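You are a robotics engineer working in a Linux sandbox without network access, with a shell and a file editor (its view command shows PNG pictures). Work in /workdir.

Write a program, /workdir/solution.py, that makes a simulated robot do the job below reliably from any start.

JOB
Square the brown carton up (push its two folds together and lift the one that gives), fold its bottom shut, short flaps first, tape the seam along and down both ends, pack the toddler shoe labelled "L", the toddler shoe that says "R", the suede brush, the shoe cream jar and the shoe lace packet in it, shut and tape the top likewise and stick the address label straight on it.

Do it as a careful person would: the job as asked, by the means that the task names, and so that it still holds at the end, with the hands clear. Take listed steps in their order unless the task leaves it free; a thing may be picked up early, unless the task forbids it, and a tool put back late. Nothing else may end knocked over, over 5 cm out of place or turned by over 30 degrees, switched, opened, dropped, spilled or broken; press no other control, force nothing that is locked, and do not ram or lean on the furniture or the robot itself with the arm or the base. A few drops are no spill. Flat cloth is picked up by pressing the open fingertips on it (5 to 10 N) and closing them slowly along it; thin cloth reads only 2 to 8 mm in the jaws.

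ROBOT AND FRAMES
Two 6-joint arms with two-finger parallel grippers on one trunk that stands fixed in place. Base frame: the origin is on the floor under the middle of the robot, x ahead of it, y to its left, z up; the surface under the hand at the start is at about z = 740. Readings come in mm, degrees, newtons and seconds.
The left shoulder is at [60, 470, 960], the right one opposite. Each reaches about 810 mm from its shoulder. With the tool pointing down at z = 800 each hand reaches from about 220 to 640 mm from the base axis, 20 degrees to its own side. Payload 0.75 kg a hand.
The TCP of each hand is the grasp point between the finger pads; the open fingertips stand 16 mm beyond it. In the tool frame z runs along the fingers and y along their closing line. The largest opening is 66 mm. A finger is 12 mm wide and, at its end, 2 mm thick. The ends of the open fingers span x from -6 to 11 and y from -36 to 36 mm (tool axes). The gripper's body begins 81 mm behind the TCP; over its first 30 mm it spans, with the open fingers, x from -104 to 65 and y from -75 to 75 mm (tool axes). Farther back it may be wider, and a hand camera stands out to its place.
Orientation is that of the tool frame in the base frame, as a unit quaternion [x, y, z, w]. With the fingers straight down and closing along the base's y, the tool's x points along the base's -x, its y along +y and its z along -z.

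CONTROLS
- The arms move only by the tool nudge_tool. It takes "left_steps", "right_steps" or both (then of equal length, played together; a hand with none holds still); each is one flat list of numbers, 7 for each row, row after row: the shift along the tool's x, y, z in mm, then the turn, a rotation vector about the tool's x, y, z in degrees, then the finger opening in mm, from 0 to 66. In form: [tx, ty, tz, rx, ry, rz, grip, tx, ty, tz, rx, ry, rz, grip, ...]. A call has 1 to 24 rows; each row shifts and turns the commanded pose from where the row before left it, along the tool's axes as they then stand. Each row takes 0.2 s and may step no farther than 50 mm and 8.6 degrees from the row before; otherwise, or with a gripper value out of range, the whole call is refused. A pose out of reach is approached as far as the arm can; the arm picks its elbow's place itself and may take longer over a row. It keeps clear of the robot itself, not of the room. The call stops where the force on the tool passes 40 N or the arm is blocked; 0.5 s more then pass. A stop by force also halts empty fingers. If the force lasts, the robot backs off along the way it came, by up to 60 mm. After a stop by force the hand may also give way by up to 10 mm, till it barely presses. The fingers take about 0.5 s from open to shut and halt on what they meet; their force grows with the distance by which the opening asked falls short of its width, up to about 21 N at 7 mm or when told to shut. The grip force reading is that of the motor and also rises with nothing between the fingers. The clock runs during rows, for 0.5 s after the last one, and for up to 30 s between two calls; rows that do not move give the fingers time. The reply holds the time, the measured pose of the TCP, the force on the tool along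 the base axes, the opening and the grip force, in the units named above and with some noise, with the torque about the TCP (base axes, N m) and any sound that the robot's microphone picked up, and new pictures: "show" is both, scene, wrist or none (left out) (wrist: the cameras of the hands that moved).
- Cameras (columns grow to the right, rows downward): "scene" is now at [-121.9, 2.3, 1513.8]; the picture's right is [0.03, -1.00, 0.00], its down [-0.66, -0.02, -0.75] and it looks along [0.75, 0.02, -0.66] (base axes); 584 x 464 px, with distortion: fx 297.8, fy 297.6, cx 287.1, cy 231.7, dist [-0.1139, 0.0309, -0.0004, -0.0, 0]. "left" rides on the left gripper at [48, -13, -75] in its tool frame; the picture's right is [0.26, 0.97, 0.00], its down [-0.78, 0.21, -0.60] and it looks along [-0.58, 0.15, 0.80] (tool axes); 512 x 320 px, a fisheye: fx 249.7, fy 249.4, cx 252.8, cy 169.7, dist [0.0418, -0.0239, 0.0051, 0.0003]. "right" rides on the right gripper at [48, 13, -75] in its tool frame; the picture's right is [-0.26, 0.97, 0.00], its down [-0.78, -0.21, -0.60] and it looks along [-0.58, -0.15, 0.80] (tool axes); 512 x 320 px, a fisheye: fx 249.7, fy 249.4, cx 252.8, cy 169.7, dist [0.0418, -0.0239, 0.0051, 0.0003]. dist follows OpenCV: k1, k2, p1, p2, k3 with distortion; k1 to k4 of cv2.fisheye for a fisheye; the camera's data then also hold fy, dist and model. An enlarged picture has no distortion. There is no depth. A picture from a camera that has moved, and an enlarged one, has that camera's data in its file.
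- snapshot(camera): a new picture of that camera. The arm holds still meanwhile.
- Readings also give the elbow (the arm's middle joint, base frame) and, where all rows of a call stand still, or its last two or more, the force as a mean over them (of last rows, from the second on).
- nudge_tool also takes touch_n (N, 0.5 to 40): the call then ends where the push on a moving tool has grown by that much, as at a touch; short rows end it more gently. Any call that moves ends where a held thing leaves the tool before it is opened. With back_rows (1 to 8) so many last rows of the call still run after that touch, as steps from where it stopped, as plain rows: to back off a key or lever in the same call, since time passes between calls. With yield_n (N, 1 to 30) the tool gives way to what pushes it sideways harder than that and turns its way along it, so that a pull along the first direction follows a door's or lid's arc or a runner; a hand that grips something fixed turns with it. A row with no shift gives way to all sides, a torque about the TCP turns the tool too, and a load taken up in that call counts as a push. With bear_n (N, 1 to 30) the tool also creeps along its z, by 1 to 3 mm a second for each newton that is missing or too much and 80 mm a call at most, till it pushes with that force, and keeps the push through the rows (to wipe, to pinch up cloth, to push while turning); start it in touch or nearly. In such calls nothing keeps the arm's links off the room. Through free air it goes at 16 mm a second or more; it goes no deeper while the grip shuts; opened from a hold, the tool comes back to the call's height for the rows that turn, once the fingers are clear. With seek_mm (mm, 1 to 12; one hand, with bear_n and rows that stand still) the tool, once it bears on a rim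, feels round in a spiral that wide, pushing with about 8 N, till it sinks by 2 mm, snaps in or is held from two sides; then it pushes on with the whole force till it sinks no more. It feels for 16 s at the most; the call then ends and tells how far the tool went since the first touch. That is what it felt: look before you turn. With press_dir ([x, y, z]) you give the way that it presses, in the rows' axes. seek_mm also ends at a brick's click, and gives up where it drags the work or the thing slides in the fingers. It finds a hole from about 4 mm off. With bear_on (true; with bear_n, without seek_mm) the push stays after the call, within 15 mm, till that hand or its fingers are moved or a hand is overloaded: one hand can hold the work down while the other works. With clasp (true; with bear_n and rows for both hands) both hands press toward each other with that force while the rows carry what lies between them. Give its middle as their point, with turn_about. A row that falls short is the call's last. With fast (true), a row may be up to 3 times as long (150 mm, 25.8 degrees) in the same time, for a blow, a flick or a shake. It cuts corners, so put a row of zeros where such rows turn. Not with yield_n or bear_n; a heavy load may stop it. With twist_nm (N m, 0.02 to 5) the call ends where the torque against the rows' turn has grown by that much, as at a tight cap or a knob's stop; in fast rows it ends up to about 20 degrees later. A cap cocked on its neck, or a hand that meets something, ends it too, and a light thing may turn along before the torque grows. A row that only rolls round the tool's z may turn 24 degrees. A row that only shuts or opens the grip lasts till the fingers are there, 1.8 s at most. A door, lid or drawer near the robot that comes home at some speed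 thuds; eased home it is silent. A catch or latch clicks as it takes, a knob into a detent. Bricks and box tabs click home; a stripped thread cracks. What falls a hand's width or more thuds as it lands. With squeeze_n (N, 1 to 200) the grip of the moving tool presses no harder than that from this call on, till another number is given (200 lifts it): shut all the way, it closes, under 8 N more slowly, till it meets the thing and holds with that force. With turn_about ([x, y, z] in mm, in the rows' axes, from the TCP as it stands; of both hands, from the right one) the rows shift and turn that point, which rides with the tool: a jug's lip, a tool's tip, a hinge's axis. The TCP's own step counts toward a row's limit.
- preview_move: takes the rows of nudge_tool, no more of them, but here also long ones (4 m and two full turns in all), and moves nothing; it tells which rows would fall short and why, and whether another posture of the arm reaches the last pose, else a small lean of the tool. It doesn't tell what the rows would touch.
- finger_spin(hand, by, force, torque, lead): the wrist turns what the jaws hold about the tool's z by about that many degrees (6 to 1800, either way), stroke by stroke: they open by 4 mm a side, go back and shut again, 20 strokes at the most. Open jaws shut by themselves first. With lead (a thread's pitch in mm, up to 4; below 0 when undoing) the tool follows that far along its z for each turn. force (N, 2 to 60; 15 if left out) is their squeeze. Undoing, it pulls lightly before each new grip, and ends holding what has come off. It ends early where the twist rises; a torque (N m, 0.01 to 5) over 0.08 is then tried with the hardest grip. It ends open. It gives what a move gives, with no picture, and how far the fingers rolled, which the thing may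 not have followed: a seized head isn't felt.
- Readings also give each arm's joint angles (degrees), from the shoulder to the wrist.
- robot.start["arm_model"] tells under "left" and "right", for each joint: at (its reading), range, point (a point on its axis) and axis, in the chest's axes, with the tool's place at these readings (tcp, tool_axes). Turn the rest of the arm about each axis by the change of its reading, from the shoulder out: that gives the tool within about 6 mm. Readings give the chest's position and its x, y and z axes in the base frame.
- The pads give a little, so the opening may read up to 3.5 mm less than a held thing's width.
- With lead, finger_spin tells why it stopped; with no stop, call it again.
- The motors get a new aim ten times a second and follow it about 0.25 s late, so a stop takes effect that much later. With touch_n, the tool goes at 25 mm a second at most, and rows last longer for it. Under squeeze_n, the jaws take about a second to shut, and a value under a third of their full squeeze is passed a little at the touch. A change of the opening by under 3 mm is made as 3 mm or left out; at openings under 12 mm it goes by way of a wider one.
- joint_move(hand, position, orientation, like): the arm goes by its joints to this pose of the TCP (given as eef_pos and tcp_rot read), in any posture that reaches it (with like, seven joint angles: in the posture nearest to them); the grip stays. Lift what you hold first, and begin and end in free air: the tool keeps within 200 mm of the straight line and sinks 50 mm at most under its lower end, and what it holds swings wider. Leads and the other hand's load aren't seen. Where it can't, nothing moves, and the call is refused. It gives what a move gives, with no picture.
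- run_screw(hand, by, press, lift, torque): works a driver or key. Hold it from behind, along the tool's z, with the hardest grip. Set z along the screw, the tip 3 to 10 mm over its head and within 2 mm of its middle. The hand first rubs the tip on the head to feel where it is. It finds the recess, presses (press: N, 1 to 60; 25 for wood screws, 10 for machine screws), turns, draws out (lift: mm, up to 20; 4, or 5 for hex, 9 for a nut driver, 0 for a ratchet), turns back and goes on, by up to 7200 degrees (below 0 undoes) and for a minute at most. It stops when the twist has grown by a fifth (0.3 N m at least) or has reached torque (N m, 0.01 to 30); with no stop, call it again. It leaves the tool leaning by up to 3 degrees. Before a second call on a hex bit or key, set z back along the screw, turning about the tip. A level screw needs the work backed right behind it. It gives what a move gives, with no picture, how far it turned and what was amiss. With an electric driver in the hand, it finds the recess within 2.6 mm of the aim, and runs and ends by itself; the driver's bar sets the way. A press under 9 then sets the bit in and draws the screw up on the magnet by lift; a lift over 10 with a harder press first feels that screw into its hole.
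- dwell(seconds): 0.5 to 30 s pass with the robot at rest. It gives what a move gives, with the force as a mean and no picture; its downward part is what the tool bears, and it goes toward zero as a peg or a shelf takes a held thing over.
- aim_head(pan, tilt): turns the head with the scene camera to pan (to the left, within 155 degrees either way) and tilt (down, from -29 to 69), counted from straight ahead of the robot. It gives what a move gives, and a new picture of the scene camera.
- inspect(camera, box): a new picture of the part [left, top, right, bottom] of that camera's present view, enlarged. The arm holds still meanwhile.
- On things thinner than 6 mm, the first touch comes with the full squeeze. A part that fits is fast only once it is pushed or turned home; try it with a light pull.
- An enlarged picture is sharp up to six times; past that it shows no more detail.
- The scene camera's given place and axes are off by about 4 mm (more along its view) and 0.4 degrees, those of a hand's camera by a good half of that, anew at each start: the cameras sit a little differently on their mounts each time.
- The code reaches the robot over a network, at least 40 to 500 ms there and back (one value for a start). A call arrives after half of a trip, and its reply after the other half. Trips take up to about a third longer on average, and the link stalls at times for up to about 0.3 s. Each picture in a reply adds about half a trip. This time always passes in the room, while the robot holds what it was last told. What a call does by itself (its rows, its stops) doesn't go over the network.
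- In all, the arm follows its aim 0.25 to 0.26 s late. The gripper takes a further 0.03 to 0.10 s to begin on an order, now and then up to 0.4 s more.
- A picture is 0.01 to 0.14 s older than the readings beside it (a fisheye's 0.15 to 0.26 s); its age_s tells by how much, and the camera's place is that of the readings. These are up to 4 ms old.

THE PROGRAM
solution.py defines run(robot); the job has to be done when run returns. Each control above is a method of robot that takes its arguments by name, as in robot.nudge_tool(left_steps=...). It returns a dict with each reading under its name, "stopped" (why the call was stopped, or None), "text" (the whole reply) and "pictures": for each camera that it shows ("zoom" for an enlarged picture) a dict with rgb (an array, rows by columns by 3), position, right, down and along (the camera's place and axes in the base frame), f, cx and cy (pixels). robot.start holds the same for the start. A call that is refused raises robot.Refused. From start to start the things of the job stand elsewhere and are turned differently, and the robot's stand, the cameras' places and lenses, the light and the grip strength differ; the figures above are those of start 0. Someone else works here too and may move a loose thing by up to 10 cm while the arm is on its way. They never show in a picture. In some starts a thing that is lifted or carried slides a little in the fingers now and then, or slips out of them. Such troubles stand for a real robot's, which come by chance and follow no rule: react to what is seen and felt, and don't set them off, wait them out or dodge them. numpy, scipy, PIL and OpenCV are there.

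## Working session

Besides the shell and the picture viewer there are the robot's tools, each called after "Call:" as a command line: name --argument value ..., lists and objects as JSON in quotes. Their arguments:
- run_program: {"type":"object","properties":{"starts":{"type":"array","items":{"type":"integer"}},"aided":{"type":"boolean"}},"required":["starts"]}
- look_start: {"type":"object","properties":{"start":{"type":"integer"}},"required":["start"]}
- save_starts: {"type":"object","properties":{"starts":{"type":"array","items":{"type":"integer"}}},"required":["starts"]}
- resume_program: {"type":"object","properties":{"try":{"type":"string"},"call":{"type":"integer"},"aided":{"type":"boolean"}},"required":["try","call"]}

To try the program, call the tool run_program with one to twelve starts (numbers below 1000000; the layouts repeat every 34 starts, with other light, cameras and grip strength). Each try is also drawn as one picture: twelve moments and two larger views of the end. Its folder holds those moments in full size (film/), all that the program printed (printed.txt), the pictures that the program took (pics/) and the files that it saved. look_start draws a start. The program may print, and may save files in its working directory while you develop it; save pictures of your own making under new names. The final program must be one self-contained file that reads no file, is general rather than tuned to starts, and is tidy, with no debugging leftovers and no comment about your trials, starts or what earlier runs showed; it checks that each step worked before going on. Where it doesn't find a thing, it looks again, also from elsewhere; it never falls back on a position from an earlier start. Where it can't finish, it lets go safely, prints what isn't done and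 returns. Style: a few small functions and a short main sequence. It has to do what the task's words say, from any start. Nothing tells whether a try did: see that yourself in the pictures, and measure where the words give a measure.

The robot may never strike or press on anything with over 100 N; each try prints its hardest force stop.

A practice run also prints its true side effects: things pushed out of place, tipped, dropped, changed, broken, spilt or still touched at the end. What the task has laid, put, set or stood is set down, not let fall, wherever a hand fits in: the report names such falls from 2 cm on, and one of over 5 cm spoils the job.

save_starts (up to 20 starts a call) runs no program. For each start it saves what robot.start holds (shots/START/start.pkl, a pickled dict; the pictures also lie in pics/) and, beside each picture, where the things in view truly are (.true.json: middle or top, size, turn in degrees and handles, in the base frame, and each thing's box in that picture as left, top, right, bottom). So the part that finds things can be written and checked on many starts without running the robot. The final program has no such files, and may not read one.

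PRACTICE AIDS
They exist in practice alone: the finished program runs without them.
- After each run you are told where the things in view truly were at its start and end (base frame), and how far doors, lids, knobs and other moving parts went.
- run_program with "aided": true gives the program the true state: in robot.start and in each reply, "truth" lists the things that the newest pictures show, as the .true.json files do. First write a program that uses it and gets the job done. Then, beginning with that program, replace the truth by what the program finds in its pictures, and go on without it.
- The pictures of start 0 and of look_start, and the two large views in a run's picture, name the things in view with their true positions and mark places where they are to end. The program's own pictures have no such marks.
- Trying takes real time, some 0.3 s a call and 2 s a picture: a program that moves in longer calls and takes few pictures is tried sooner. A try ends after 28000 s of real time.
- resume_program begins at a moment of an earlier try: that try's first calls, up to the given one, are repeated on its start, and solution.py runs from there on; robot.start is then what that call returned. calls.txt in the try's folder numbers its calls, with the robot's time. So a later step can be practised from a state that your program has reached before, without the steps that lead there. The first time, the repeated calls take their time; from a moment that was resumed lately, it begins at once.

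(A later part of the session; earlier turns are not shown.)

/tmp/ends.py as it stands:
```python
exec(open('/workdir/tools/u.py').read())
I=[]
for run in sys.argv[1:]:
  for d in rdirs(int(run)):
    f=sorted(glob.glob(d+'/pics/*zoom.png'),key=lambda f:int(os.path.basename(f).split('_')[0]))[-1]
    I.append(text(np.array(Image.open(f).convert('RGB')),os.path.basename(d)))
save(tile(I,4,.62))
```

Call:
run_program --starts '[3413,3415,3430,3431,3433,3422,3404,3402,3424,3410]'

```text
start 3413: the program ran to its end; ended at 948 s after 463 calls; force stops 0; side effects: none; picture: runs/122_start3413/film.png
truly, at the start (base frame, mm): toddler shoe middle [371.0, 435.0, 762.0], turned 0.0 degrees; brown carton inside top [396.0, 150.0, 828.0], turned -90.0 degrees; toddler shoe middle [371.0, 345.0, 762.0], turned 0.0 degrees; suede brush middle [600.0, 522.0, 754.0], turned -69.0 degrees; shoe cream jar middle [493.0, 466.0, 759.0], turned 170.0 degrees; shoe lace packet middle [631.0, 392.0, 751.0], turned 68.0 degrees; address label middle [511.0, -400.0, 815.0], turned -90.0 degrees; brown carton back bottom flap middle [347.0, -20.0, 752.0], turned to 0.0 degrees (shut 90.0, open 0.0); brown carton front bottom flap middle [347.0, 150.0, 742.0], turned to 0.0 degrees (shut 90.0, open 0.0); brown carton back wall middle [441.0, -20.0, 752.0], turned to 178.0 degrees (shut 90.0, open 0.0); brown carton left bottom flap middle [351.0, 185.0, 749.0], turned to 0.0 degrees (shut 90.0, open 0.0); brown carton left wall middle [441.0, 185.0, 749.0], turned to 2.0 degrees (shut 90.0, open 0.0); brown carton back top flap middle [535.0, -20.0, 752.0], turned to 0.0 degrees (shut 90.0, open 0.0); brown carton front top flap middle [535.0, 150.0,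 742.0], turned to 0.0 degrees (shut 90.0, open 0.0); brown carton left top flap middle [531.0, 185.0, 749.0], turned to 0.0 degrees (shut 90.0, open 0.0); red tape gun middle [455.0, -248.0, 769.0], turned 5.0 degrees
truly, at the end (base frame, mm): brown carton middle [356.0, -98.0, 792.0], turned 149.0 degrees; suede brush middle [308.0, -37.0, 761.0], turned 146.0 degrees; shoe lace packet middle [334.0, 7.0, 758.0], turned 150.0 degrees; address label middle [393.0, -65.0, 845.0], turned -120.0 degrees; label feeder middle [537.0, -400.0, 777.0], turned -90.0 degrees; red tape gun middle [456.0, -248.0, 769.0], turned 7.0 degrees
truly, parts that move: brown carton back bottom flap turns from 90 (shut) to 0 (open) degrees: 0 at the start, -2.5 to 90.3 on the way, 90 at the end; brown carton front bottom flap turns from 90 (shut) to 0 (open) degrees: 0 at the start, -2.2 to 90.3 on the way, 90 at the end; brown carton back wall turns from 90 (shut) to 0 (open) degrees: 178 at the start, 84.1 to 178 on the way, 92.3 at the end; brown carton left bottom flap turns from 90 (shut) to 0 (open) degrees: 0 at the start, 0 to 117.5 on the way, 89.7 at the end; brown carton left wall turns from 90 (shut) to 0 (open) degrees: 2 at the start, 2 to 95.9 on the way, 87.7 at the end; brown carton back top flap turns from 90 (shut) to 0 (open) degrees: 0 at the start, -0.2 to 90.3 on the way, 90.1 at the end; brown carton front top flap turns from 90 (shut) to 0 (open) degrees: 0 at the start, -3 to 90.4 on the way, 90.2 at the end; brown carton left top flap turns from 90 (shut) to 0 (open) degrees: 0 at the start, 0 to 118.8 on the way, 90 at the end
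All done.

start 3415: the program ran to its end; ended at 964 s after 501 calls; force stops 0; side effects: none; picture: runs/122_start3415/film.png
truly, at the start (base frame, mm): brown carton middle [421.0, 76.0, 742.0], turned -75.0 degrees; toddler shoe middle [454.0, 350.0, 762.0], turned -2.0 degrees; brown carton inside top [378.0, 64.0, 828.0], turned -75.0 degrees; toddler shoe middle [429.0, 449.0, 762.0], turned -6.0 degrees; suede brush middle [308.0, 328.0, 754.0], turned -126.0 degrees; shoe cream jar middle [618.0, 338.0, 759.0], turned -11.0 degrees; shoe lace packet middle [612.0, 244.0, 751.0], turned -119.0 degrees; address label middle [552.0, -480.0, 815.0], turned -88.0 degrees; brown carton back bottom flap middle [374.0, -112.0, 752.0], turned to 0.0 degrees (shut 90.0, open 0.0); brown carton front bottom flap middle [331.0, 52.0, 742.0], turned to 0.0 degrees (shut 90.0, open 0.0); brown carton left bottom flap middle [325.0, 87.0, 749.0], turned to 0.0 degrees (shut 90.0, open 0.0); brown carton left wall middle [412.0, 110.0, 749.0], turned to 2.0 degrees (shut 90.0, open 0.0); brown carton left top flap middle [499.0, 133.0, 749.0], turned to 0.0 degrees (shut 90.0, open 0.0); brown carton back wall middle [465.0, -88.0, 752.0], turned to 178.0 degrees (shut 90.0, open 0.0); brown carton front top flap middle [512.0, 100.0, 742.0], turned to 0.0 degrees (shut 90.0, open 0.0); brown carton back top flap middle [556.0, -64.0, 752.0], turned to 0.0 degrees (shut 90.0, open 0.0)
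truly, at the end (base frame, mm): brown carton middle [375.0, -109.0, 792.0], turned 150.0 degrees; suede brush middle [325.0, -52.0, 761.0], turned 147.0 degrees; shoe lace packet middle [352.0, -8.0, 758.0], turned 151.0 degrees; address label middle [398.0, -71.0, 845.0], turned -119.0 degrees; label feeder middle [578.0, -479.0, 777.0], turned -88.0 degrees
truly, parts that move: brown carton back bottom flap turns from 90 (shut) to 0 (open) degrees: 0 at the start, -2.6 to 90.3 on the way, 90 at the end; brown carton front bottom flap turns from 90 (shut) to 0 (open) degrees: 0 at the start, -2 to 90.3 on the way, 90 at the end; brown carton left bottom flap turns from 90 (shut) to 0 (open) degrees: 0 at the start, 0 to 117.1 on the way, 89.7 at the end; brown carton left wall turns from 90 (shut) to 0 (open) degrees: 2 at the start, 2 to 91.4 on the way, 87.7 at the end; brown carton left top flap turns from 90 (shut) to 0 (open) degrees: 0 at the start, 0 to 117.8 on the way, 90 at the end; brown carton back wall turns from 90 (shut) to 0 (open) degrees: 178 at the start, 88.7 to 178 on the way, 92.3 at the end; brown carton front top flap turns from 90 (shut) to 0 (open) degrees: 0 at the start, -1.3 to 90.3 on the way, 90.2 at the end; brown carton back top flap turns from 90 (shut) to 0 (open) degrees: 0 at the start, 0 to 90.3 on the way, 90.2 at the end
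Trouble while trying to pack the second thing: stopped (left hand): the held thing left the tool; the commanded pose is now the measured one
All done.

start 3430: the program ran to its end; ended at 1023 s after 479 calls; force stops 0; side effects: none; picture: runs/122_start3430/film.png
truly, at the start (base frame, mm): brown carton middle [441.0, 100.0, 742.0], turned -90.0 degrees; toddler shoe middle [371.0, 385.0, 762.0], turned 0.0 degrees; brown carton inside top [396.0, 100.0, 828.0], turned -90.0 degrees; toddler shoe middle [319.0, 288.0, 762.0], turned -24.0 degrees; suede brush middle [505.0, 342.0, 754.0], turned 87.0 degrees; shoe cream jar middle [602.0, 464.0, 759.0], turned -139.0 degrees; shoe lace packet middle [679.0, 367.0, 751.0], turned 138.0 degrees; address label middle [511.0, -450.0, 815.0], turned -90.0 degrees; brown carton back bottom flap middle [347.0, -70.0, 752.0], turned to 0.0 degrees (shut 90.0, open 0.0); brown carton front bottom flap middle [347.0, 100.0, 742.0], turned to 0.0 degrees (shut 90.0, open 0.0); brown carton back wall middle [441.0, -70.0, 752.0], turned to 178.0 degrees (shut 90.0, open 0.0); brown carton left bottom flap middle [351.0, 135.0, 749.0], turned to 0.0 degrees (shut 90.0, open 0.0); brown carton left wall middle [441.0, 135.0, 749.0], turned to 2.0 degrees (shut 90.0, open 0.0); brown carton back top flap middle [535.0, -70.0, 752.0], turned to 0.0 degrees (shut 90.0, open 0.0); brown carton front top flap middle [535.0, 100.0, 742.0], turned to 0.0 degrees (shut 90.0, open 0.0); brown carton left top flap middle [531.0, 135.0, 749.0], turned to 0.0 degrees (shut 90.0, open 0.0)
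truly, at the end (base frame, mm): brown carton middle [372.0, -105.0, 792.0], turned 151.0 degrees; suede brush middle [320.0, -51.0, 761.0], turned -34.0 degrees; shoe lace packet middle [345.0, -4.0, 758.0], turned -29.0 degrees; address label middle [397.0, -67.0, 845.0], turned -118.0 degrees; label feeder middle [537.0, -450.0, 777.0], turned -90.0 degrees; red tape gun middle [459.0, -302.0, 769.0], turned 6.0 degrees
truly, parts that move: brown carton back bottom flap turns from 90 (shut) to 0 (open) degrees: 0 at the start, -2.6 to 90.1 on the way, 90 at the end; brown carton front bottom flap turns from 90 (shut) to 0 (open) degrees: 0 at the start, -1.8 to 90.3 on the way, 90 at the end; brown carton back wall turns from 90 (shut) to 0 (open) degrees: 178 at the start, 88.6 to 178 on the way, 92.3 at the end; brown carton left bottom flap turns from 90 (shut) to 0 (open) degrees: 0 at the start, 0 to 118.1 on the way, 89.7 at the end; brown carton left wall turns from 90 (shut) to 0 (open) degrees: 2 at the start, 2 to 91.5 on the way, 87.7 at the end; brown carton back top flap turns from 90 (shut) to 0 (open) degrees: 0 at the start, 0 to 90.3 on the way, 90.2 at the end; brown carton front top flap turns from 90 (shut) to 0 (open) degrees: 0 at the start, -2.2 to 90.3 on the way, 90.3 at the end; brown carton left top flap turns from 90 (shut) to 0 (open) degrees: 0 at the start, 0 to 119.1 on the way, 90 at the end
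Trouble while trying to pack the third thing: the brush is not in the fingers
All done.

start 3431: the program ran to its end; ended at 925 s after 495 calls; force stops 0; side effects: none; picture: runs/122_start3431/film.png
truly, at the start (base frame, mm): brown carton middle [349.0, 162.0, 742.0], turned -75.0 degrees; toddler shoe middle [356.0, 356.0, 762.0], turned 7.0 degrees; brown carton inside top [306.0, 151.0, 828.0], turned -75.0 degrees; toddler shoe middle [528.0, 272.0, 762.0], turned 4.0 degrees; suede brush middle [695.0, 306.0, 754.0], turned 32.0 degrees; shoe cream jar middle [345.0, 466.0, 759.0], turned -153.0 degrees; shoe lace packet middle [527.0, 447.0, 751.0], turned 57.0 degrees; address label middle [613.0, -485.0, 815.0], turned -57.0 degrees; brown carton back wall middle [393.0, -2.0, 752.0], turned to 178.0 degrees (shut 90.0, open 0.0); brown carton back bottom flap middle [303.0, -26.0, 752.0], turned to 0.0 degrees (shut 90.0, open 0.0); brown carton back top flap middle [484.0, 23.0, 752.0], turned to 0.0 degrees (shut 90.0, open 0.0); brown carton front bottom flap middle [259.0, 138.0, 742.0], turned to 0.0 degrees (shut 90.0, open 0.0); brown carton left wall middle [340.0, 196.0, 749.0], turned to 2.0 degrees (shut 90.0, open 0.0); brown carton left bottom flap middle [254.0, 173.0, 749.0], turned to 0.0 degrees (shut 90.0, open 0.0); brown carton front top flap middle [440.0, 187.0, 742.0], turned to 0.0 degrees (shut 90.0, open 0.0); brown carton left top flap middle [427.0, 220.0, 749.0], turned to 0.0 degrees (shut 90.0, open 0.0)
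truly, at the end (base frame, mm): brown carton middle [371.0, -113.0, 792.0], turned 150.0 degrees; suede brush middle [359.0, 3.0, 761.0], turned 150.0 degrees; shoe cream jar middle [341.0, -63.0, 766.0], turned 167.0 degrees; address label middle [391.0, -49.0, 845.0], turned -30.0 degrees; red tape gun middle [431.0, -273.0, 769.0], turned 9.0 degrees
truly, parts that move: brown carton back wall turns from 90 (shut) to 0 (open) degrees: 178 at the start, 81.8 to 178 on the way, 92.3 at the end; brown carton back bottom flap turns from 90 (shut) to 0 (open) degrees: 0 at the start, -7.1 to 90.3 on the way, 90 at the end; brown carton back top flap turns from 90 (shut) to 0 (open) degrees: 0 at the start, -0.2 to 90.3 on the way, 90.2 at the end; brown carton front bottom flap turns from 90 (shut) to 0 (open) degrees: 0 at the start, -1.8 to 90.3 on the way, 90 at the end; brown carton left wall turns from 90 (shut) to 0 (open) degrees: 2 at the start, 2 to 98.2 on the way, 87.7 at the end; brown carton left bottom flap turns from 90 (shut) to 0 (open) degrees: 0 at the start, 0 to 114.7 on the way, 89.7 at the end; brown carton front top flap turns from 90 (shut) to 0 (open) degrees: 0 at the start, -2.8 to 90.3 on the way, 90.2 at the end; brown carton left top flap turns from 90 (shut) to 0 (open) degrees: 0 at the start, -0.1 to 118.1 on the way, 90 at the end
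All done.

start 3433: the program ran to its end; ended at 1096 s after 501 calls; force stops 0; side effects: none; picture: runs/122_start3433/film.png
truly, at the start (base frame, mm): toddler shoe middle [371.0, 385.0, 762.0], turned 0.0 degrees; brown carton inside top [396.0, 100.0, 828.0], turned -90.0 degrees; toddler shoe middle [371.0, 295.0, 762.0], turned 0.0 degrees; suede brush middle [554.0, 350.0, 754.0], turned -65.0 degrees; shoe cream jar middle [624.0, 152.0, 759.0], turned 173.0 degrees; shoe lace packet middle [670.0, 313.0, 751.0], turned 178.0 degrees; address label middle [511.0, -450.0, 815.0], turned -90.0 degrees; brown carton back bottom flap middle [347.0, -70.0, 752.0], turned to 0.0 degrees (shut 90.0, open 0.0); brown carton left bottom flap middle [351.0, 135.0, 749.0], turned to 0.0 degrees (shut 90.0, open 0.0); brown carton back wall middle [441.0, -70.0, 752.0], turned to 178.0 degrees (shut 90.0, open 0.0); brown carton left wall middle [441.0, 135.0, 749.0], turned to 2.0 degrees (shut 90.0, open 0.0); brown carton front bottom flap middle [347.0, 100.0, 742.0], turned to 0.0 degrees (shut 90.0, open 0.0); brown carton left top flap middle [531.0, 135.0, 749.0], turned to 0.0 degrees (shut 90.0, open 0.0); brown carton back top flap middle [535.0, -70.0, 752.0], turned to 0.0 degrees (shut 90.0, open 0.0); brown carton front top flap middle [535.0, 100.0, 742.0], turned to 0.0 degrees (shut 90.0, open 0.0); red tape gun middle [455.0, -298.0, 769.0], turned 5.0 degrees
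truly, at the end (base frame, mm): brown carton middle [360.0, -87.0, 792.0], turned 150.0 degrees; suede brush middle [312.0, -27.0, 761.0], turned 147.0 degrees; shoe cream jar middle [357.0, 13.0, 766.0], turned 50.0 degrees; address label middle [397.0, -52.0, 845.0], turned -118.0 degrees; label feeder middle [537.0, -450.0, 777.0], turned -90.0 degrees; red tape gun middle [457.0, -297.0, 769.0], turned 7.0 degrees
truly, parts that move: brown carton back bottom flap turns from 90 (shut) to 0 (open) degrees: 0 at the start, -2.5 to 90.3 on the way, 90 at the end; brown carton left bottom flap turns from 90 (shut) to 0 (open) degrees: 0 at the start, 0 to 118.4 on the way, 89.7 at the end; brown carton back wall turns from 90 (shut) to 0 (open) degrees: 178 at the start, 88 to 178 on the way, 92.3 at the end; brown carton left wall turns from 90 (shut) to 0 (open) degrees: 2 at the start, 2 to 92 on the way, 87.7 at the end; brown carton front bottom flap turns from 90 (shut) to 0 (open) degrees: 0 at the start, -1.8 to 90.3 on the way, 90 at the end; brown carton left top flap turns from 90 (shut) to 0 (open) degrees: 0 at the start, 0 to 114.7 on the way, 89.9 at the end; brown carton back top flap turns from 90 (shut) to 0 (open) degrees: 0 at the start, -2 to 90.3 on the way, 90.1 at the end; brown carton front top flap turns from 90 (shut) to 0 (open) degrees: 0 at the start, -1.8 to 90.3 on the way, 90.2 at the end
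Trouble while trying to pack the first thing: the shoe is not where it was
All done.

start 3422: the program ran to its end; ended at 476 s after 265 calls; force stops 1, the hardest at 48 N; side effects: none; picture: runs/122_start3422/film.png
truly, at the start (base frame, mm): brown carton middle [406.0, 71.0, 742.0], turned -89.0 degrees; toddler shoe middle [349.0, 369.0, 762.0], turned -9.0 degrees; brown carton inside top [362.0, 70.0, 828.0], turned -89.0 degrees; toddler shoe middle [366.0, 276.0, 762.0], turned 0.0 degrees; suede brush middle [504.0, 261.0, 754.0], turned -102.0 degrees; shoe cream jar middle [492.0, 434.0, 759.0], turned 140.0 degrees; shoe lace packet middle [605.0, 307.0, 751.0], turned 111.0 degrees; address label middle [601.0, -538.0, 815.0], turned -60.0 degrees; brown carton back bottom flap middle [316.0, -101.0, 752.0], turned to 0.0 degrees (shut 90.0, open 0.0); brown carton back wall middle [410.0, -99.0, 752.0], turned to 178.0 degrees (shut 90.0, open 0.0); brown carton front bottom flap middle [313.0, 69.0, 742.0], turned to 0.0 degrees (shut 90.0, open 0.0); brown carton left bottom flap middle [316.0, 104.0, 749.0], turned to 0.0 degrees (shut 90.0, open 0.0); brown carton left wall middle [406.0, 106.0, 749.0], turned to 2.0 degrees (shut 90.0, open 0.0); brown carton back top flap middle [504.0, -97.0, 752.0], turned to 0.0 degrees (shut 90.0, open 0.0); brown carton left top flap middle [496.0, 108.0, 749.0], turned to 0.0 degrees (shut 90.0, open 0.0); brown carton front top flap middle [500.0, 73.0, 742.0], turned to 0.0 degrees (shut 90.0, open 0.0)
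truly, at the end (base frame, mm): brown carton middle [340.0, -97.0, 876.0], turned -26.0 degrees; toddler shoe middle [349.0, 369.0, 762.0], turned -9.0 degrees; brown carton inside top [379.0, -20.0, 921.0], turned -26.0 degrees; toddler shoe middle [366.0, 276.0, 762.0], turned 0.0 degrees; suede brush middle [503.0, 265.0, 754.0], turned -103.0 degrees; shoe cream jar middle [492.0, 434.0, 759.0], turned 140.0 degrees; shoe lace packet middle [605.0, 307.0, 751.0], turned 111.0 degrees; address label middle [601.0, -538.0, 815.0], turned -60.0 degrees; red tape gun middle [289.0, -338.0, 781.0], turned 4.0 degrees; label feeder middle [624.0, -526.0, 777.0], turned -60.0 degrees
truly, parts that move: brown carton back bottom flap turns from 90 (shut) to 0 (open) degrees: 0 at the start, -2.5 to 90.3 on the way, 90.3 at the end; brown carton back wall turns from 90 (shut) to 0 (open) degrees: 178 at the start, 87.9 to 178 on the way, 92.3 at the end; brown carton front bottom flap turns from 90 (shut) to 0 (open) degrees: 0 at the start, -1.9 to 90.3 on the way, 90.3 at the end; brown carton left bottom flap turns from 90 (shut) to 0 (open) degrees: 0 at the start, 0 to 118.2 on the way, 90 at the end; brown carton left wall turns from 90 (shut) to 0 (open) degrees: 2 at the start, 2 to 92.1 on the way, 87.7 at the end; brown carton back top flap turns from 90 (shut) to 0 (open) degrees: 0 at the start, 0 to 2.9 on the way, 1.8 at the end; brown carton left top flap turns from 90 (shut) to 0 (open) degrees: 0 at the start, 0 to 0.1 on the way, 0.1 at the end; brown carton front top flap turns from 90 (shut) to 0 (open) degrees: 0 at the start, -1.9 to 3.4 on the way, 1.6 at the end
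Trouble while trying to tape the bottom: stopped in row 15 (right hand): the force on the tool passed its limit at 48 N (the readings are from after the stop); the commanded pose is now the measured one
Trouble while trying to tape the bottom: the gun is not where it was
Trouble while trying to tape the bottom: the gun is not where it was
Trouble while trying to tape the bottom: the gun is not where it was
Trouble while trying to tape the bottom: the gun is not where it was
Trouble while trying to put the tape gun back: the gun is not where it was
Trouble while trying to put the tape gun back: the gun is not where it was
Trouble while trying to put the tape gun back: the gun is not where it was
Trouble while trying to put the tape gun back: the gun is not where it was
Trouble while trying to put the tape gun back: the gun is not where it was
Not done: tape the bottom; turn the carton over; pack the first thing; pack the second thing; pack the third thing; pack the fourth thing; pack the fifth thing; fold the short flaps of the top; fold a long flap of the top; fold the last flap of the top; tape the top; fetch the label; stick the label on; press the label down; put the tape gun back

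start 3404: the program ran to its end; ended at 922 s after 458 calls; force stops 0; side effects: none; picture: runs/122_start3404/film.png
truly, at the start (base frame, mm): brown carton middle [379.0, 73.0, 742.0], turned -84.0 degrees; toddler shoe middle [437.0, 442.0, 762.0], turned 31.0 degrees; brown carton inside top [335.0, 69.0, 828.0], turned -84.0 degrees; toddler shoe middle [357.0, 272.0, 762.0], turned 12.0 degrees; suede brush middle [537.0, 288.0, 754.0], turned -42.0 degrees; shoe cream jar middle [568.0, 185.0, 759.0], turned 160.0 degrees; shoe lace packet middle [672.0, 327.0, 751.0], turned 176.0 degrees; address label middle [438.0, -505.0, 815.0], turned -74.0 degrees; brown carton back bottom flap middle [304.0, -106.0, 752.0], turned to 0.0 degrees (shut 90.0, open 0.0); brown carton left wall middle [376.0, 108.0, 749.0], turned to 2.0 degrees (shut 90.0, open 0.0); brown carton left top flap middle [465.0, 118.0, 749.0], turned to 0.0 degrees (shut 90.0, open 0.0); brown carton back wall middle [397.0, -96.0, 752.0], turned to 178.0 degrees (shut 90.0, open 0.0); brown carton front bottom flap middle [286.0, 63.0, 742.0], turned to 0.0 degrees (shut 90.0, open 0.0); brown carton left bottom flap middle [286.0, 99.0, 749.0], turned to 0.0 degrees (shut 90.0, open 0.0); brown carton front top flap middle [473.0, 83.0, 742.0], turned to 0.0 degrees (shut 90.0, open 0.0); brown carton back top flap middle [490.0, -86.0, 752.0], turned to 0.0 degrees (shut 90.0, open 0.0)
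truly, at the end (base frame, mm): brown carton middle [365.0, -104.0, 792.0], turned 150.0 degrees; suede brush middle [318.0, -42.0, 761.0], turned -31.0 degrees; shoe lace packet middle [346.0, -7.0, 758.0], turned -28.0 degrees; address label middle [402.0, -72.0, 845.0], turned -119.0 degrees; label feeder middle [463.0, -498.0, 777.0], turned -75.0 degrees
truly, parts that move: brown carton back bottom flap turns from 90 (shut) to 0 (open) degrees: 0 at the start, -2.5 to 90.3 on the way, 90 at the end; brown carton left wall turns from 90 (shut) to 0 (open) degrees: 2 at the start, 2 to 91.7 on the way, 87.7 at the end; brown carton left top flap turns from 90 (shut) to 0 (open) degrees: 0 at the start, 0 to 118.7 on the way, 89.9 at the end; brown carton back wall turns from 90 (shut) to 0 (open) degrees: 178 at the start, 88.3 to 178 on the way, 92.3 at the end; brown carton front bottom flap turns from 90 (shut) to 0 (open) degrees: 0 at the start, -2 to 90.3 on the way, 90 at the end; brown carton left bottom flap turns from 90 (shut) to 0 (open) degrees: 0 at the start, 0 to 119.8 on the way, 89.7 at the end; brown carton front top flap turns from 90 (shut) to 0 (open) degrees: 0 at the start, -2.3 to 90.3 on the way, 90.2 at the end; brown carton back top flap turns from 90 (shut) to 0 (open) degrees: 0 at the start, 0 to 90.3 on the way, 90.1 at the end
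All done.

start 3402: the program ran to its end; ended at 877 s after 469 calls; force stops 0; side effects: none; picture: runs/122_start3402/film.png
truly, at the start (base frame, mm): brown carton middle [345.0, 90.0, 742.0], turned -76.0 degrees; toddler shoe middle [372.0, 405.0, 762.0], turned -15.0 degrees; brown carton inside top [302.0, 79.0, 828.0], turned -76.0 degrees; toddler shoe middle [340.0, 291.0, 762.0], turned -21.0 degrees; suede brush middle [561.0, 193.0, 754.0], turned 132.0 degrees; shoe cream jar middle [507.0, 426.0, 759.0], turned 123.0 degrees; shoe lace packet middle [598.0, 303.0, 751.0], turned 82.0 degrees; address label middle [431.0, -477.0, 815.0], turned -77.0 degrees; brown carton back wall middle [385.0, -76.0, 752.0], turned to 178.0 degrees (shut 90.0, open 0.0); brown carton back bottom flap middle [294.0, -97.0, 752.0], turned to 0.0 degrees (shut 90.0, open 0.0); brown carton back top flap middle [476.0, -54.0, 752.0], turned to 0.0 degrees (shut 90.0, open 0.0); brown carton front bottom flap middle [254.0, 68.0, 742.0], turned to 0.0 degrees (shut 90.0, open 0.0); brown carton left wall middle [337.0, 124.0, 749.0], turned to 2.0 degrees (shut 90.0, open 0.0); brown carton left bottom flap middle [250.0, 103.0, 749.0], turned to 0.0 degrees (shut 90.0, open 0.0); brown carton front top flap middle [437.0, 112.0, 742.0], turned to 0.0 degrees (shut 90.0, open 0.0); brown carton left top flap middle [425.0, 145.0, 749.0], turned to 0.0 degrees (shut 90.0, open 0.0)
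truly, at the end (base frame, mm): brown carton middle [355.0, -98.0, 792.0], turned 151.0 degrees; suede brush middle [312.0, -42.0, 761.0], turned -35.0 degrees; shoe lace packet middle [335.0, -2.0, 758.0], turned -29.0 degrees; address label middle [391.0, -70.0, 845.0], turned -118.0 degrees; label feeder middle [456.0, -471.0, 777.0], turned -77.0 degrees; red tape gun middle [471.0, -294.0, 769.0], turned -8.0 degrees
truly, parts that move: brown carton back wall turns from 90 (shut) to 0 (open) degrees: 178 at the start, 82.9 to 178 on the way, 92.3 at the end; brown carton back bottom flap turns from 90 (shut) to 0 (open) degrees: 0 at the start, -2.5 to 90.3 on the way, 90 at the end; brown carton back top flap turns from 90 (shut) to 0 (open) degrees: 0 at the start, 0 to 90.3 on the way, 90.2 at the end; brown carton front bottom flap turns from 90 (shut) to 0 (open) degrees: 0 at the start, -1.7 to 90.3 on the way, 90 at the end; brown carton left wall turns from 90 (shut) to 0 (open) degrees: 2 at the start, 2 to 97.1 on the way, 87.7 at the end; brown carton left bottom flap turns from 90 (shut) to 0 (open) degrees: 0 at the start, 0 to 116.1 on the way, 89.7 at the end; brown carton front top flap turns from 90 (shut) to 0 (open) degrees: 0 at the start, -1.2 to 90.3 on the way, 90.2 at the end; brown carton left top flap turns from 90 (shut) to 0 (open) degrees: 0 at the start, 0 to 119.8 on the way, 89.9 at the end
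All done.

start 3424: the program ran to its end; ended at 894 s after 503 calls; force stops 0; side effects: none; picture: runs/122_start3424/film.png
truly, at the start (base frame, mm): toddler shoe middle [394.0, 437.0, 762.0], turned 9.0 degrees; brown carton inside top [365.0, 77.0, 828.0], turned -98.0 degrees; toddler shoe middle [393.0, 271.0, 762.0], turned -8.0 degrees; suede brush middle [624.0, 122.0, 754.0], turned 85.0 degrees; shoe cream jar middle [644.0, 299.0, 759.0], turned 54.0 degrees; shoe lace packet middle [512.0, 348.0, 751.0], turned -65.0 degrees; address label middle [567.0, -492.0, 815.0], turned -66.0 degrees; brown carton back wall middle [385.0, -97.0, 752.0], turned to 178.0 degrees (shut 90.0, open 0.0); brown carton back bottom flap middle [292.0, -84.0, 752.0], turned to 0.0 degrees (shut 90.0, open 0.0); brown carton back top flap middle [478.0, -110.0, 752.0], turned to 0.0 degrees (shut 90.0, open 0.0); brown carton front bottom flap middle [316.0, 84.0, 742.0], turned to 0.0 degrees (shut 90.0, open 0.0); brown carton left wall middle [414.0, 106.0, 749.0], turned to 2.0 degrees (shut 90.0, open 0.0); brown carton left bottom flap middle [325.0, 119.0, 749.0], turned to 0.0 degrees (shut 90.0, open 0.0); brown carton front top flap middle [502.0, 58.0, 742.0], turned to 0.0 degrees (shut 90.0, open 0.0); brown carton left top flap middle [503.0, 93.0, 749.0], turned to 0.0 degrees (shut 90.0, open 0.0); red tape gun middle [498.0, -277.0, 769.0], turned -14.0 degrees
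truly, at the end (base frame, mm): brown carton middle [349.0, -103.0, 792.0], turned 150.0 degrees; brown carton inside top [391.0, -28.0, 748.0], turned 150.0 degrees; suede brush middle [335.0, 12.0, 761.0], turned -30.0 degrees; shoe cream jar middle [320.0, -55.0, 766.0], turned -171.0 degrees; address label middle [383.0, -49.0, 845.0], turned -30.0 degrees; label feeder middle [591.0, -482.0, 777.0], turned -66.0 degrees; red tape gun middle [501.0, -283.0, 769.0], turned -13.0 degrees
truly, parts that move: brown carton back wall turns from 90 (shut) to 0 (open) degrees: 178 at the start, 89 to 178 on the way, 92.3 at the end; brown carton back bottom flap turns from 90 (shut) to 0 (open) degrees: 0 at the start, -2.5 to 90.3 on the way, 90 at the end; brown carton back top flap turns from 90 (shut) to 0 (open) degrees: 0 at the start, -0.1 to 90.3 on the way, 90.2 at the end; brown carton front bottom flap turns from 90 (shut) to 0 (open) degrees: 0 at the start, -2 to 90.3 on the way, 90 at the end; brown carton left wall turns from 90 (shut) to 0 (open) degrees: 2 at the start, 2 to 91 on the way, 87.7 at the end; brown carton left bottom flap turns from 90 (shut) to 0 (open) degrees: 0 at the start, 0 to 120.8 on the way, 89.7 at the end; brown carton front top flap turns from 90 (shut) to 0 (open) degrees: 0 at the start, -2.5 to 90.4 on the way, 90.2 at the end; brown carton left top flap turns from 90 (shut) to 0 (open) degrees: 0 at the start, 0 to 119.8 on the way, 89.9 at the end
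Trouble while trying to pack the fifth thing: stopped in row 4 (left hand): the held thing left the tool; the commanded pose is now the measured one
All done.

start 3410: the program ran to its end; ended at 1112 s after 514 calls; force stops 0; side effects: none; picture: runs/122_start3410/film.png
truly, at the start (base frame, mm): brown carton middle [441.0, 0.0, 742.0], turned -90.0 degrees; toddler shoe middle [371.0, 285.0, 762.0], turned 0.0 degrees; brown carton inside top [396.0, 0.0, 828.0], turned -90.0 degrees; toddler shoe middle [371.0, 195.0, 762.0], turned 0.0 degrees; suede brush middle [623.0, 100.0, 754.0], turned 63.0 degrees; shoe cream jar middle [675.0, 202.0, 759.0], turned -39.0 degrees; shoe lace packet middle [554.0, 365.0, 751.0], turned -57.0 degrees; address label middle [511.0, -550.0, 815.0], turned -90.0 degrees; brown carton back bottom flap middle [347.0, -170.0, 752.0], turned to 0.0 degrees (shut 90.0, open 0.0); brown carton front bottom flap middle [347.0, 0.0, 742.0], turned to 0.0 degrees (shut 90.0, open 0.0); brown carton left bottom flap middle [351.0, 35.0, 749.0], turned to 0.0 degrees (shut 90.0, open 0.0); brown carton left wall middle [441.0, 35.0, 749.0], turned to 2.0 degrees (shut 90.0, open 0.0); brown carton back wall middle [441.0, -170.0, 752.0], turned to 178.0 degrees (shut 90.0, open 0.0); brown carton left top flap middle [531.0, 35.0, 749.0], turned to 0.0 degrees (shut 90.0, open 0.0); brown carton front top flap middle [535.0, 0.0, 742.0], turned to 0.0 degrees (shut 90.0, open 0.0); brown carton back top flap middle [535.0, -170.0, 752.0], turned to 0.0 degrees (shut 90.0, open 0.0)
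truly, at the end (base frame, mm): brown carton middle [368.0, -112.0, 792.0], turned 154.0 degrees; suede brush middle [342.0, -14.0, 761.0], turned 153.0 degrees; shoe lace packet middle [317.0, -57.0, 758.0], turned 150.0 degrees; address label middle [389.0, -74.0, 845.0], turned -115.0 degrees; red tape gun middle [453.0, -393.0, 769.0], turned 6.0 degrees; label feeder middle [537.0, -550.0, 777.0], turned -90.0 degrees; fan grille middle [448.0, 708.0, 752.0], turned -90.0 degrees; timer knob middle [533.0, 658.0, 750.0], turned -140.0 degrees
truly, parts that move: brown carton back bottom flap turns from 90 (shut) to 0 (open) degrees: 0 at the start, -2.5 to 90.3 on the way, 90 at the end; brown carton front bottom flap turns from 90 (shut) to 0 (open) degrees: 0 at the start, -1.9 to 90.3 on the way, 90 at the end; brown carton left bottom flap turns from 90 (shut) to 0 (open) degrees: 0 at the start, 0 to 118.4 on the way, 89.7 at the end; brown carton left wall turns from 90 (shut) to 0 (open) degrees: 2 at the start, 2 to 93.8 on the way, 87.7 at the end; brown carton back wall turns from 90 (shut) to 0 (open) degrees: 178 at the start, 86.2 to 178 on the way, 92.3 at the end; brown carton left top flap turns from 90 (shut) to 0 (open) degrees: 0 at the start, 0 to 121.1 on the way, 89.9 at the end; brown carton front top flap turns from 90 (shut) to 0 (open) degrees: 0 at the start, -2.1 to 90.3 on the way, 90.2 at the end; brown carton back top flap turns from 90 (shut) to 0 (open) degrees: 0 at the start, 0 to 90.3 on the way, 90.1 at the end
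All done.
```

```bash
cd /workdir; md5sum solution.py /tmp/final_122.py; python3 /tmp/ends.py 122; ls runs/122_start3422; cat runs/122_start3422/printed.txt | head -50
```

```text
379330dbdf051eea02cf27ea1220b806  solution.py
379330dbdf051eea02cf27ea1220b806  /tmp/final_122.py
calls.txt
film
film.png
pics
printed.txt
solution.py
Trouble while trying to tape the bottom: stopped in row 15 (right hand): the force on the tool passed its limit at 48 N (the readings are from after the stop); the commanded pose is now the measured one
Trouble while trying to tape the bottom: the gun is not where it was
Trouble while trying to tape the bottom: the gun is not where it was
Trouble while trying to tape the bottom: the gun is not where it was
Trouble while trying to tape the bottom: the gun is not where it was
Trouble while trying to put the tape gun back: the gun is not where it was
Trouble while trying to put the tape gun back: the gun is not where it was
Trouble while trying to put the tape gun back: the gun is not where it was
Trouble while trying to put the tape gun back: the gun is not where it was
Trouble while trying to put the tape gun back: the gun is not where it was
Not done: tape the bottom; turn the carton over; pack the first thing; pack the second thing; pack the third thing; pack the fourth thing; pack the fifth thing; fold the short flaps of the top; fold a long flap of the top; fold the last flap of the top; tape the top; fetch the label; stick the label on; press the label down; put the tape gun back
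```

View /workdir/v/a.png

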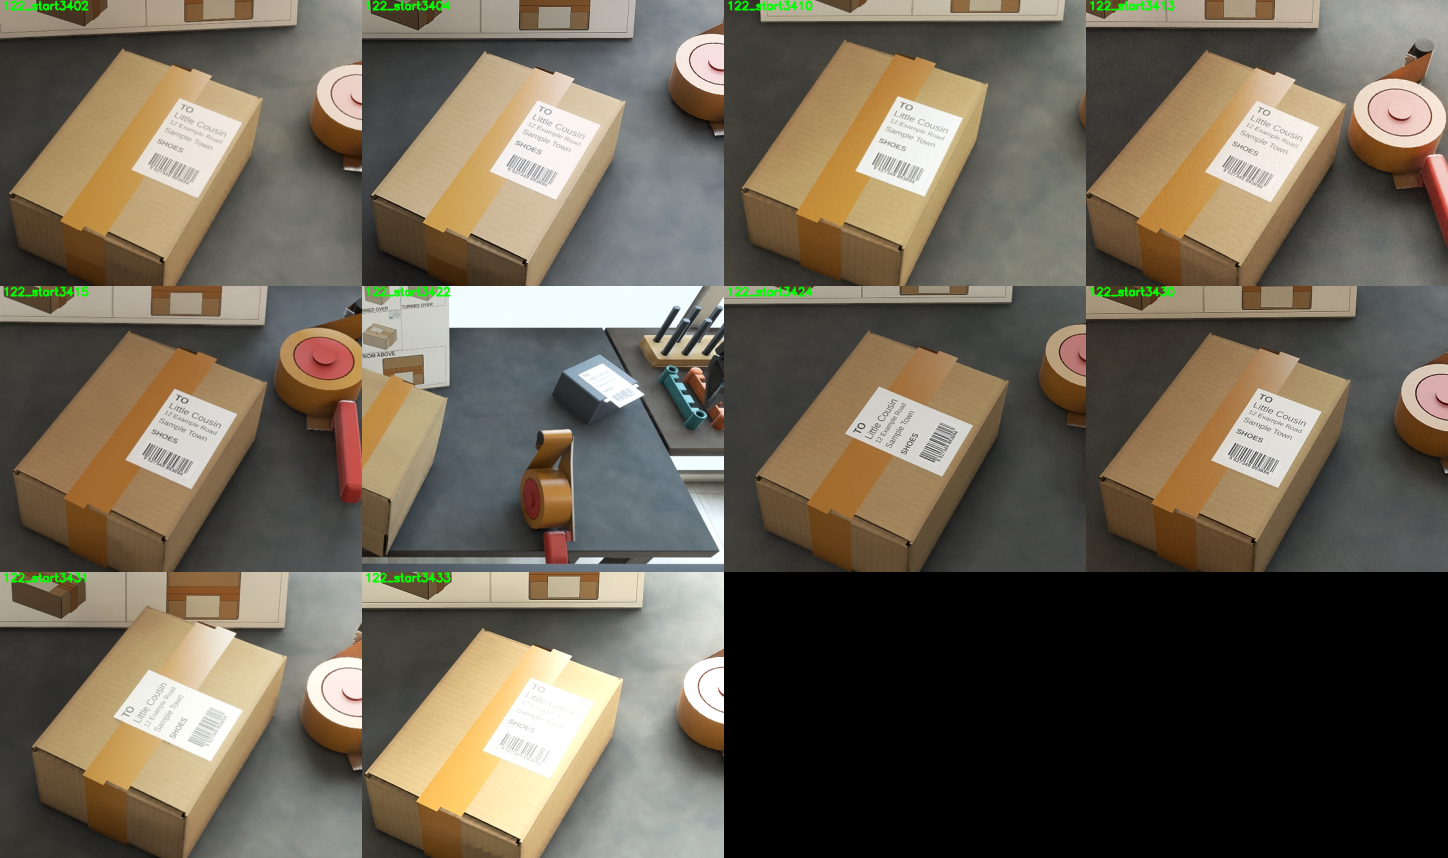

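View /workdir/runs/122_start3422/film.png

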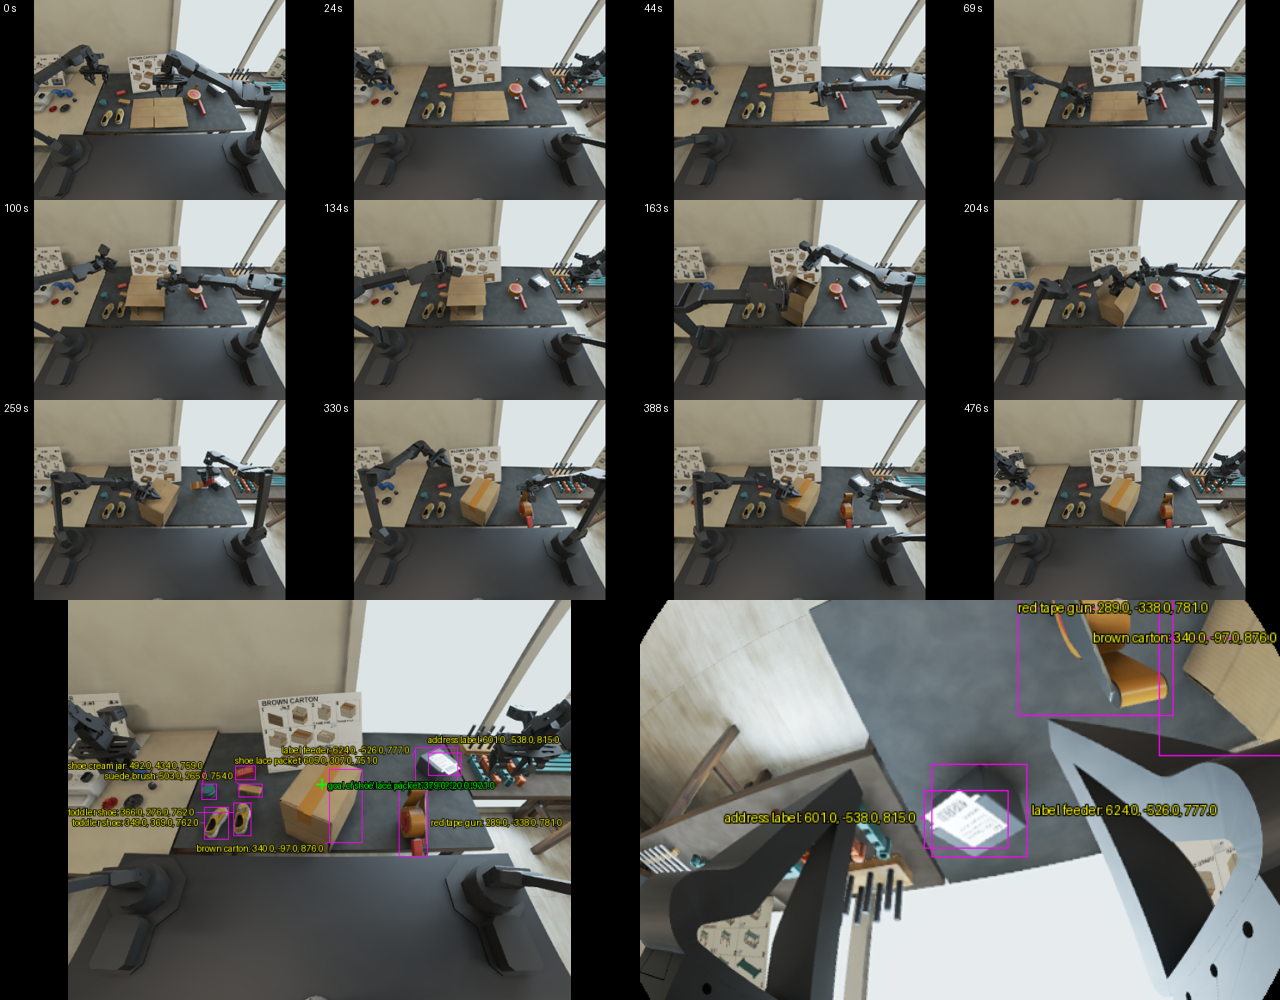

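```bash
cd /workdir; wc -l runs/122_start3422/calls.txt; awk '{print substr($0,1,170)}' runs/122_start3422/calls.txt | sed -n 95,175p; ls runs/122_start3422/pics | tr '\n' ' '
```

```text
265 runs/122_start3422/calls.txt
95 163.1 s inspect
96 164.7 s nudge_tool
97 165.6 s nudge_tool
98 166.6 s nudge_tool
99 172.0 s nudge_tool
100 173.6 s nudge_tool
101 175.9 s nudge_tool
102 177.3 s nudge_tool
103 177.3 s inspect
104 180.8 s joint_move
105 182.3 s joint_move
106 183.8 s joint_move
107 185.1 s joint_move
108 187.3 s joint_move
109 189.5 s joint_move
110 189.6 s inspect
111 193.7 s nudge_tool
112 195.7 s nudge_tool
113 197.0 s nudge_tool
114 198.0 s nudge_tool
115 202.4 s nudge_tool
116 204.2 s nudge_tool
117 209.4 s nudge_tool
118 213.0 s nudge_tool
119 214.8 s nudge_tool
120 214.8 s inspect
121 219.9 s joint_move
122 222.1 s joint_move
123 223.1 s joint_move
124 224.5 s joint_move
125 224.6 s inspect
126 226.9 s nudge_tool
127 227.9 s nudge_tool
128 228.9 s nudge_tool
129 232.2 s nudge_tool
130 237.6 s nudge_tool
131 239.8 s nudge_tool
132 242.4 s nudge_tool
133 242.4 s inspect
134 245.9 s joint_move
135 247.5 s nudge_tool
136 250.2 s joint_move
137 251.1 s nudge_tool
138 252.7 s nudge_tool
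139 254.1 s nudge_tool
140 259.1 s nudge_tool
141 264.5 s nudge_tool
142 265.3 s nudge_tool
143 267.5 s nudge_tool
144 268.5 s nudge_tool
145 269.5 s nudge_tool
146 272.3 s nudge_tool
147 274.9 s nudge_tool
148 275.6 s nudge_tool
149 277.5 s nudge_tool
150 281.7 s nudge_tool
151 283.5 s nudge_tool
152 285.1 s nudge_tool
153 289.2 s nudge_tool
154 293.0 s nudge_tool
155 295.8 s nudge_tool
156 296.6 s nudge_tool
157 299.3 s nudge_tool
158 301.2 s nudge_tool
159 302.8 s nudge_tool
160 306.6 s nudge_tool
161 310.6 s nudge_tool
162 313.4 s nudge_tool
163 318.8 s nudge_tool
164 321.1 s nudge_tool
165 321.9 s joint_move
166 322.7 s nudge_tool
167 323.6 s nudge_tool
168 324.6 s nudge_tool
169 325.5 s nudge_tool
170 326.7 s nudge_tool
171 330.1 s nudge_tool
172 331.8 s nudge_tool
173 333.2 s nudge_tool
174 335.7 s joint_move
175 338.2 s joint_move
000_left.json 000_left.png 000_right.json 000_right.png 000_scene.json 000_scene.png 003_scene.json 003_scene.png 004_zoom.json 004_zoom.png 005_zoom.json 005_zoom.png 007_left.json 007_left.png 010_left.json 010_left.png 013_left.json 013_left.png 016_left.json 016_left.png 018_left.json 018_left.png 022_right.json 022_right.png 025_right.json 025_right.png 031_right.json 031_right.png 033_right.json 033_right.png 036_right.json 036_right.png 038_zoom.json 038_zoom.png 040_zoom.json 040_zoom.png 041_zoom.json 041_zoom.png 043_right.json 043_right.png 047_zoom.json 047_zoom.png 057_zoom.json 057_zoom.png 062_zoom.json 062_zoom.png 071_zoom.json 071_zoom.png 079_zoom.json 079_zoom.png 081_zoom.json 081_zoom.png 088_zoom.json 088_zoom.png 091_zoom.json 091_zoom.png 098_zoom.json 098_zoom.png 111_zoom.json 111_zoom.png 116_zoom.json 116_zoom.png 125_zoom.json 125_zoom.png 133_zoom.json 133_zoom.png 145_zoom.json 145_zoom.png 151_zoom.json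 151_zoom.png 160_zoom.json 160_zoom.png 163_right.json 163_right.png 171_right.json 171_right.png 178_right.json 178_right.png 187_right.json 187_right.png 198_right.json 198_right.png 212_zoom.json 212_zoom.png 216_zoom.json 216_zoom.png 225_zoom.json 225_zoom.png 227_right.json 227_right.png 232_zoom.json 232_zoom.png 233_zoom.json 233_zoom.png 235_right.json 235_right.png 241_zoom.json 241_zoom.png 242_zoom.json 242_zoom.png 244_right.json 244_right.png 249_zoom.json 249_zoom.png 250_zoom.json 250_zoom.png 253_right.json 253_right.png 262_zoom.json 262_zoom.png 264_right.json 264_right.png 270_zoom.json 270_zoom.png 271_zoom.json 271_zoom.png 273_right.json 273_right.png 278_zoom.json 278_zoom.png 279_zoom.json 279_zoom.png 281_right.json 281_right.png 286_zoom.json 286_zoom.png 287_zoom.json 287_zoom.png 290_right.json 290_right.png 295_zoom.json 295_zoom.png 296_zoom.json 296_zoom.png 298_right.json 298_right.png 
```

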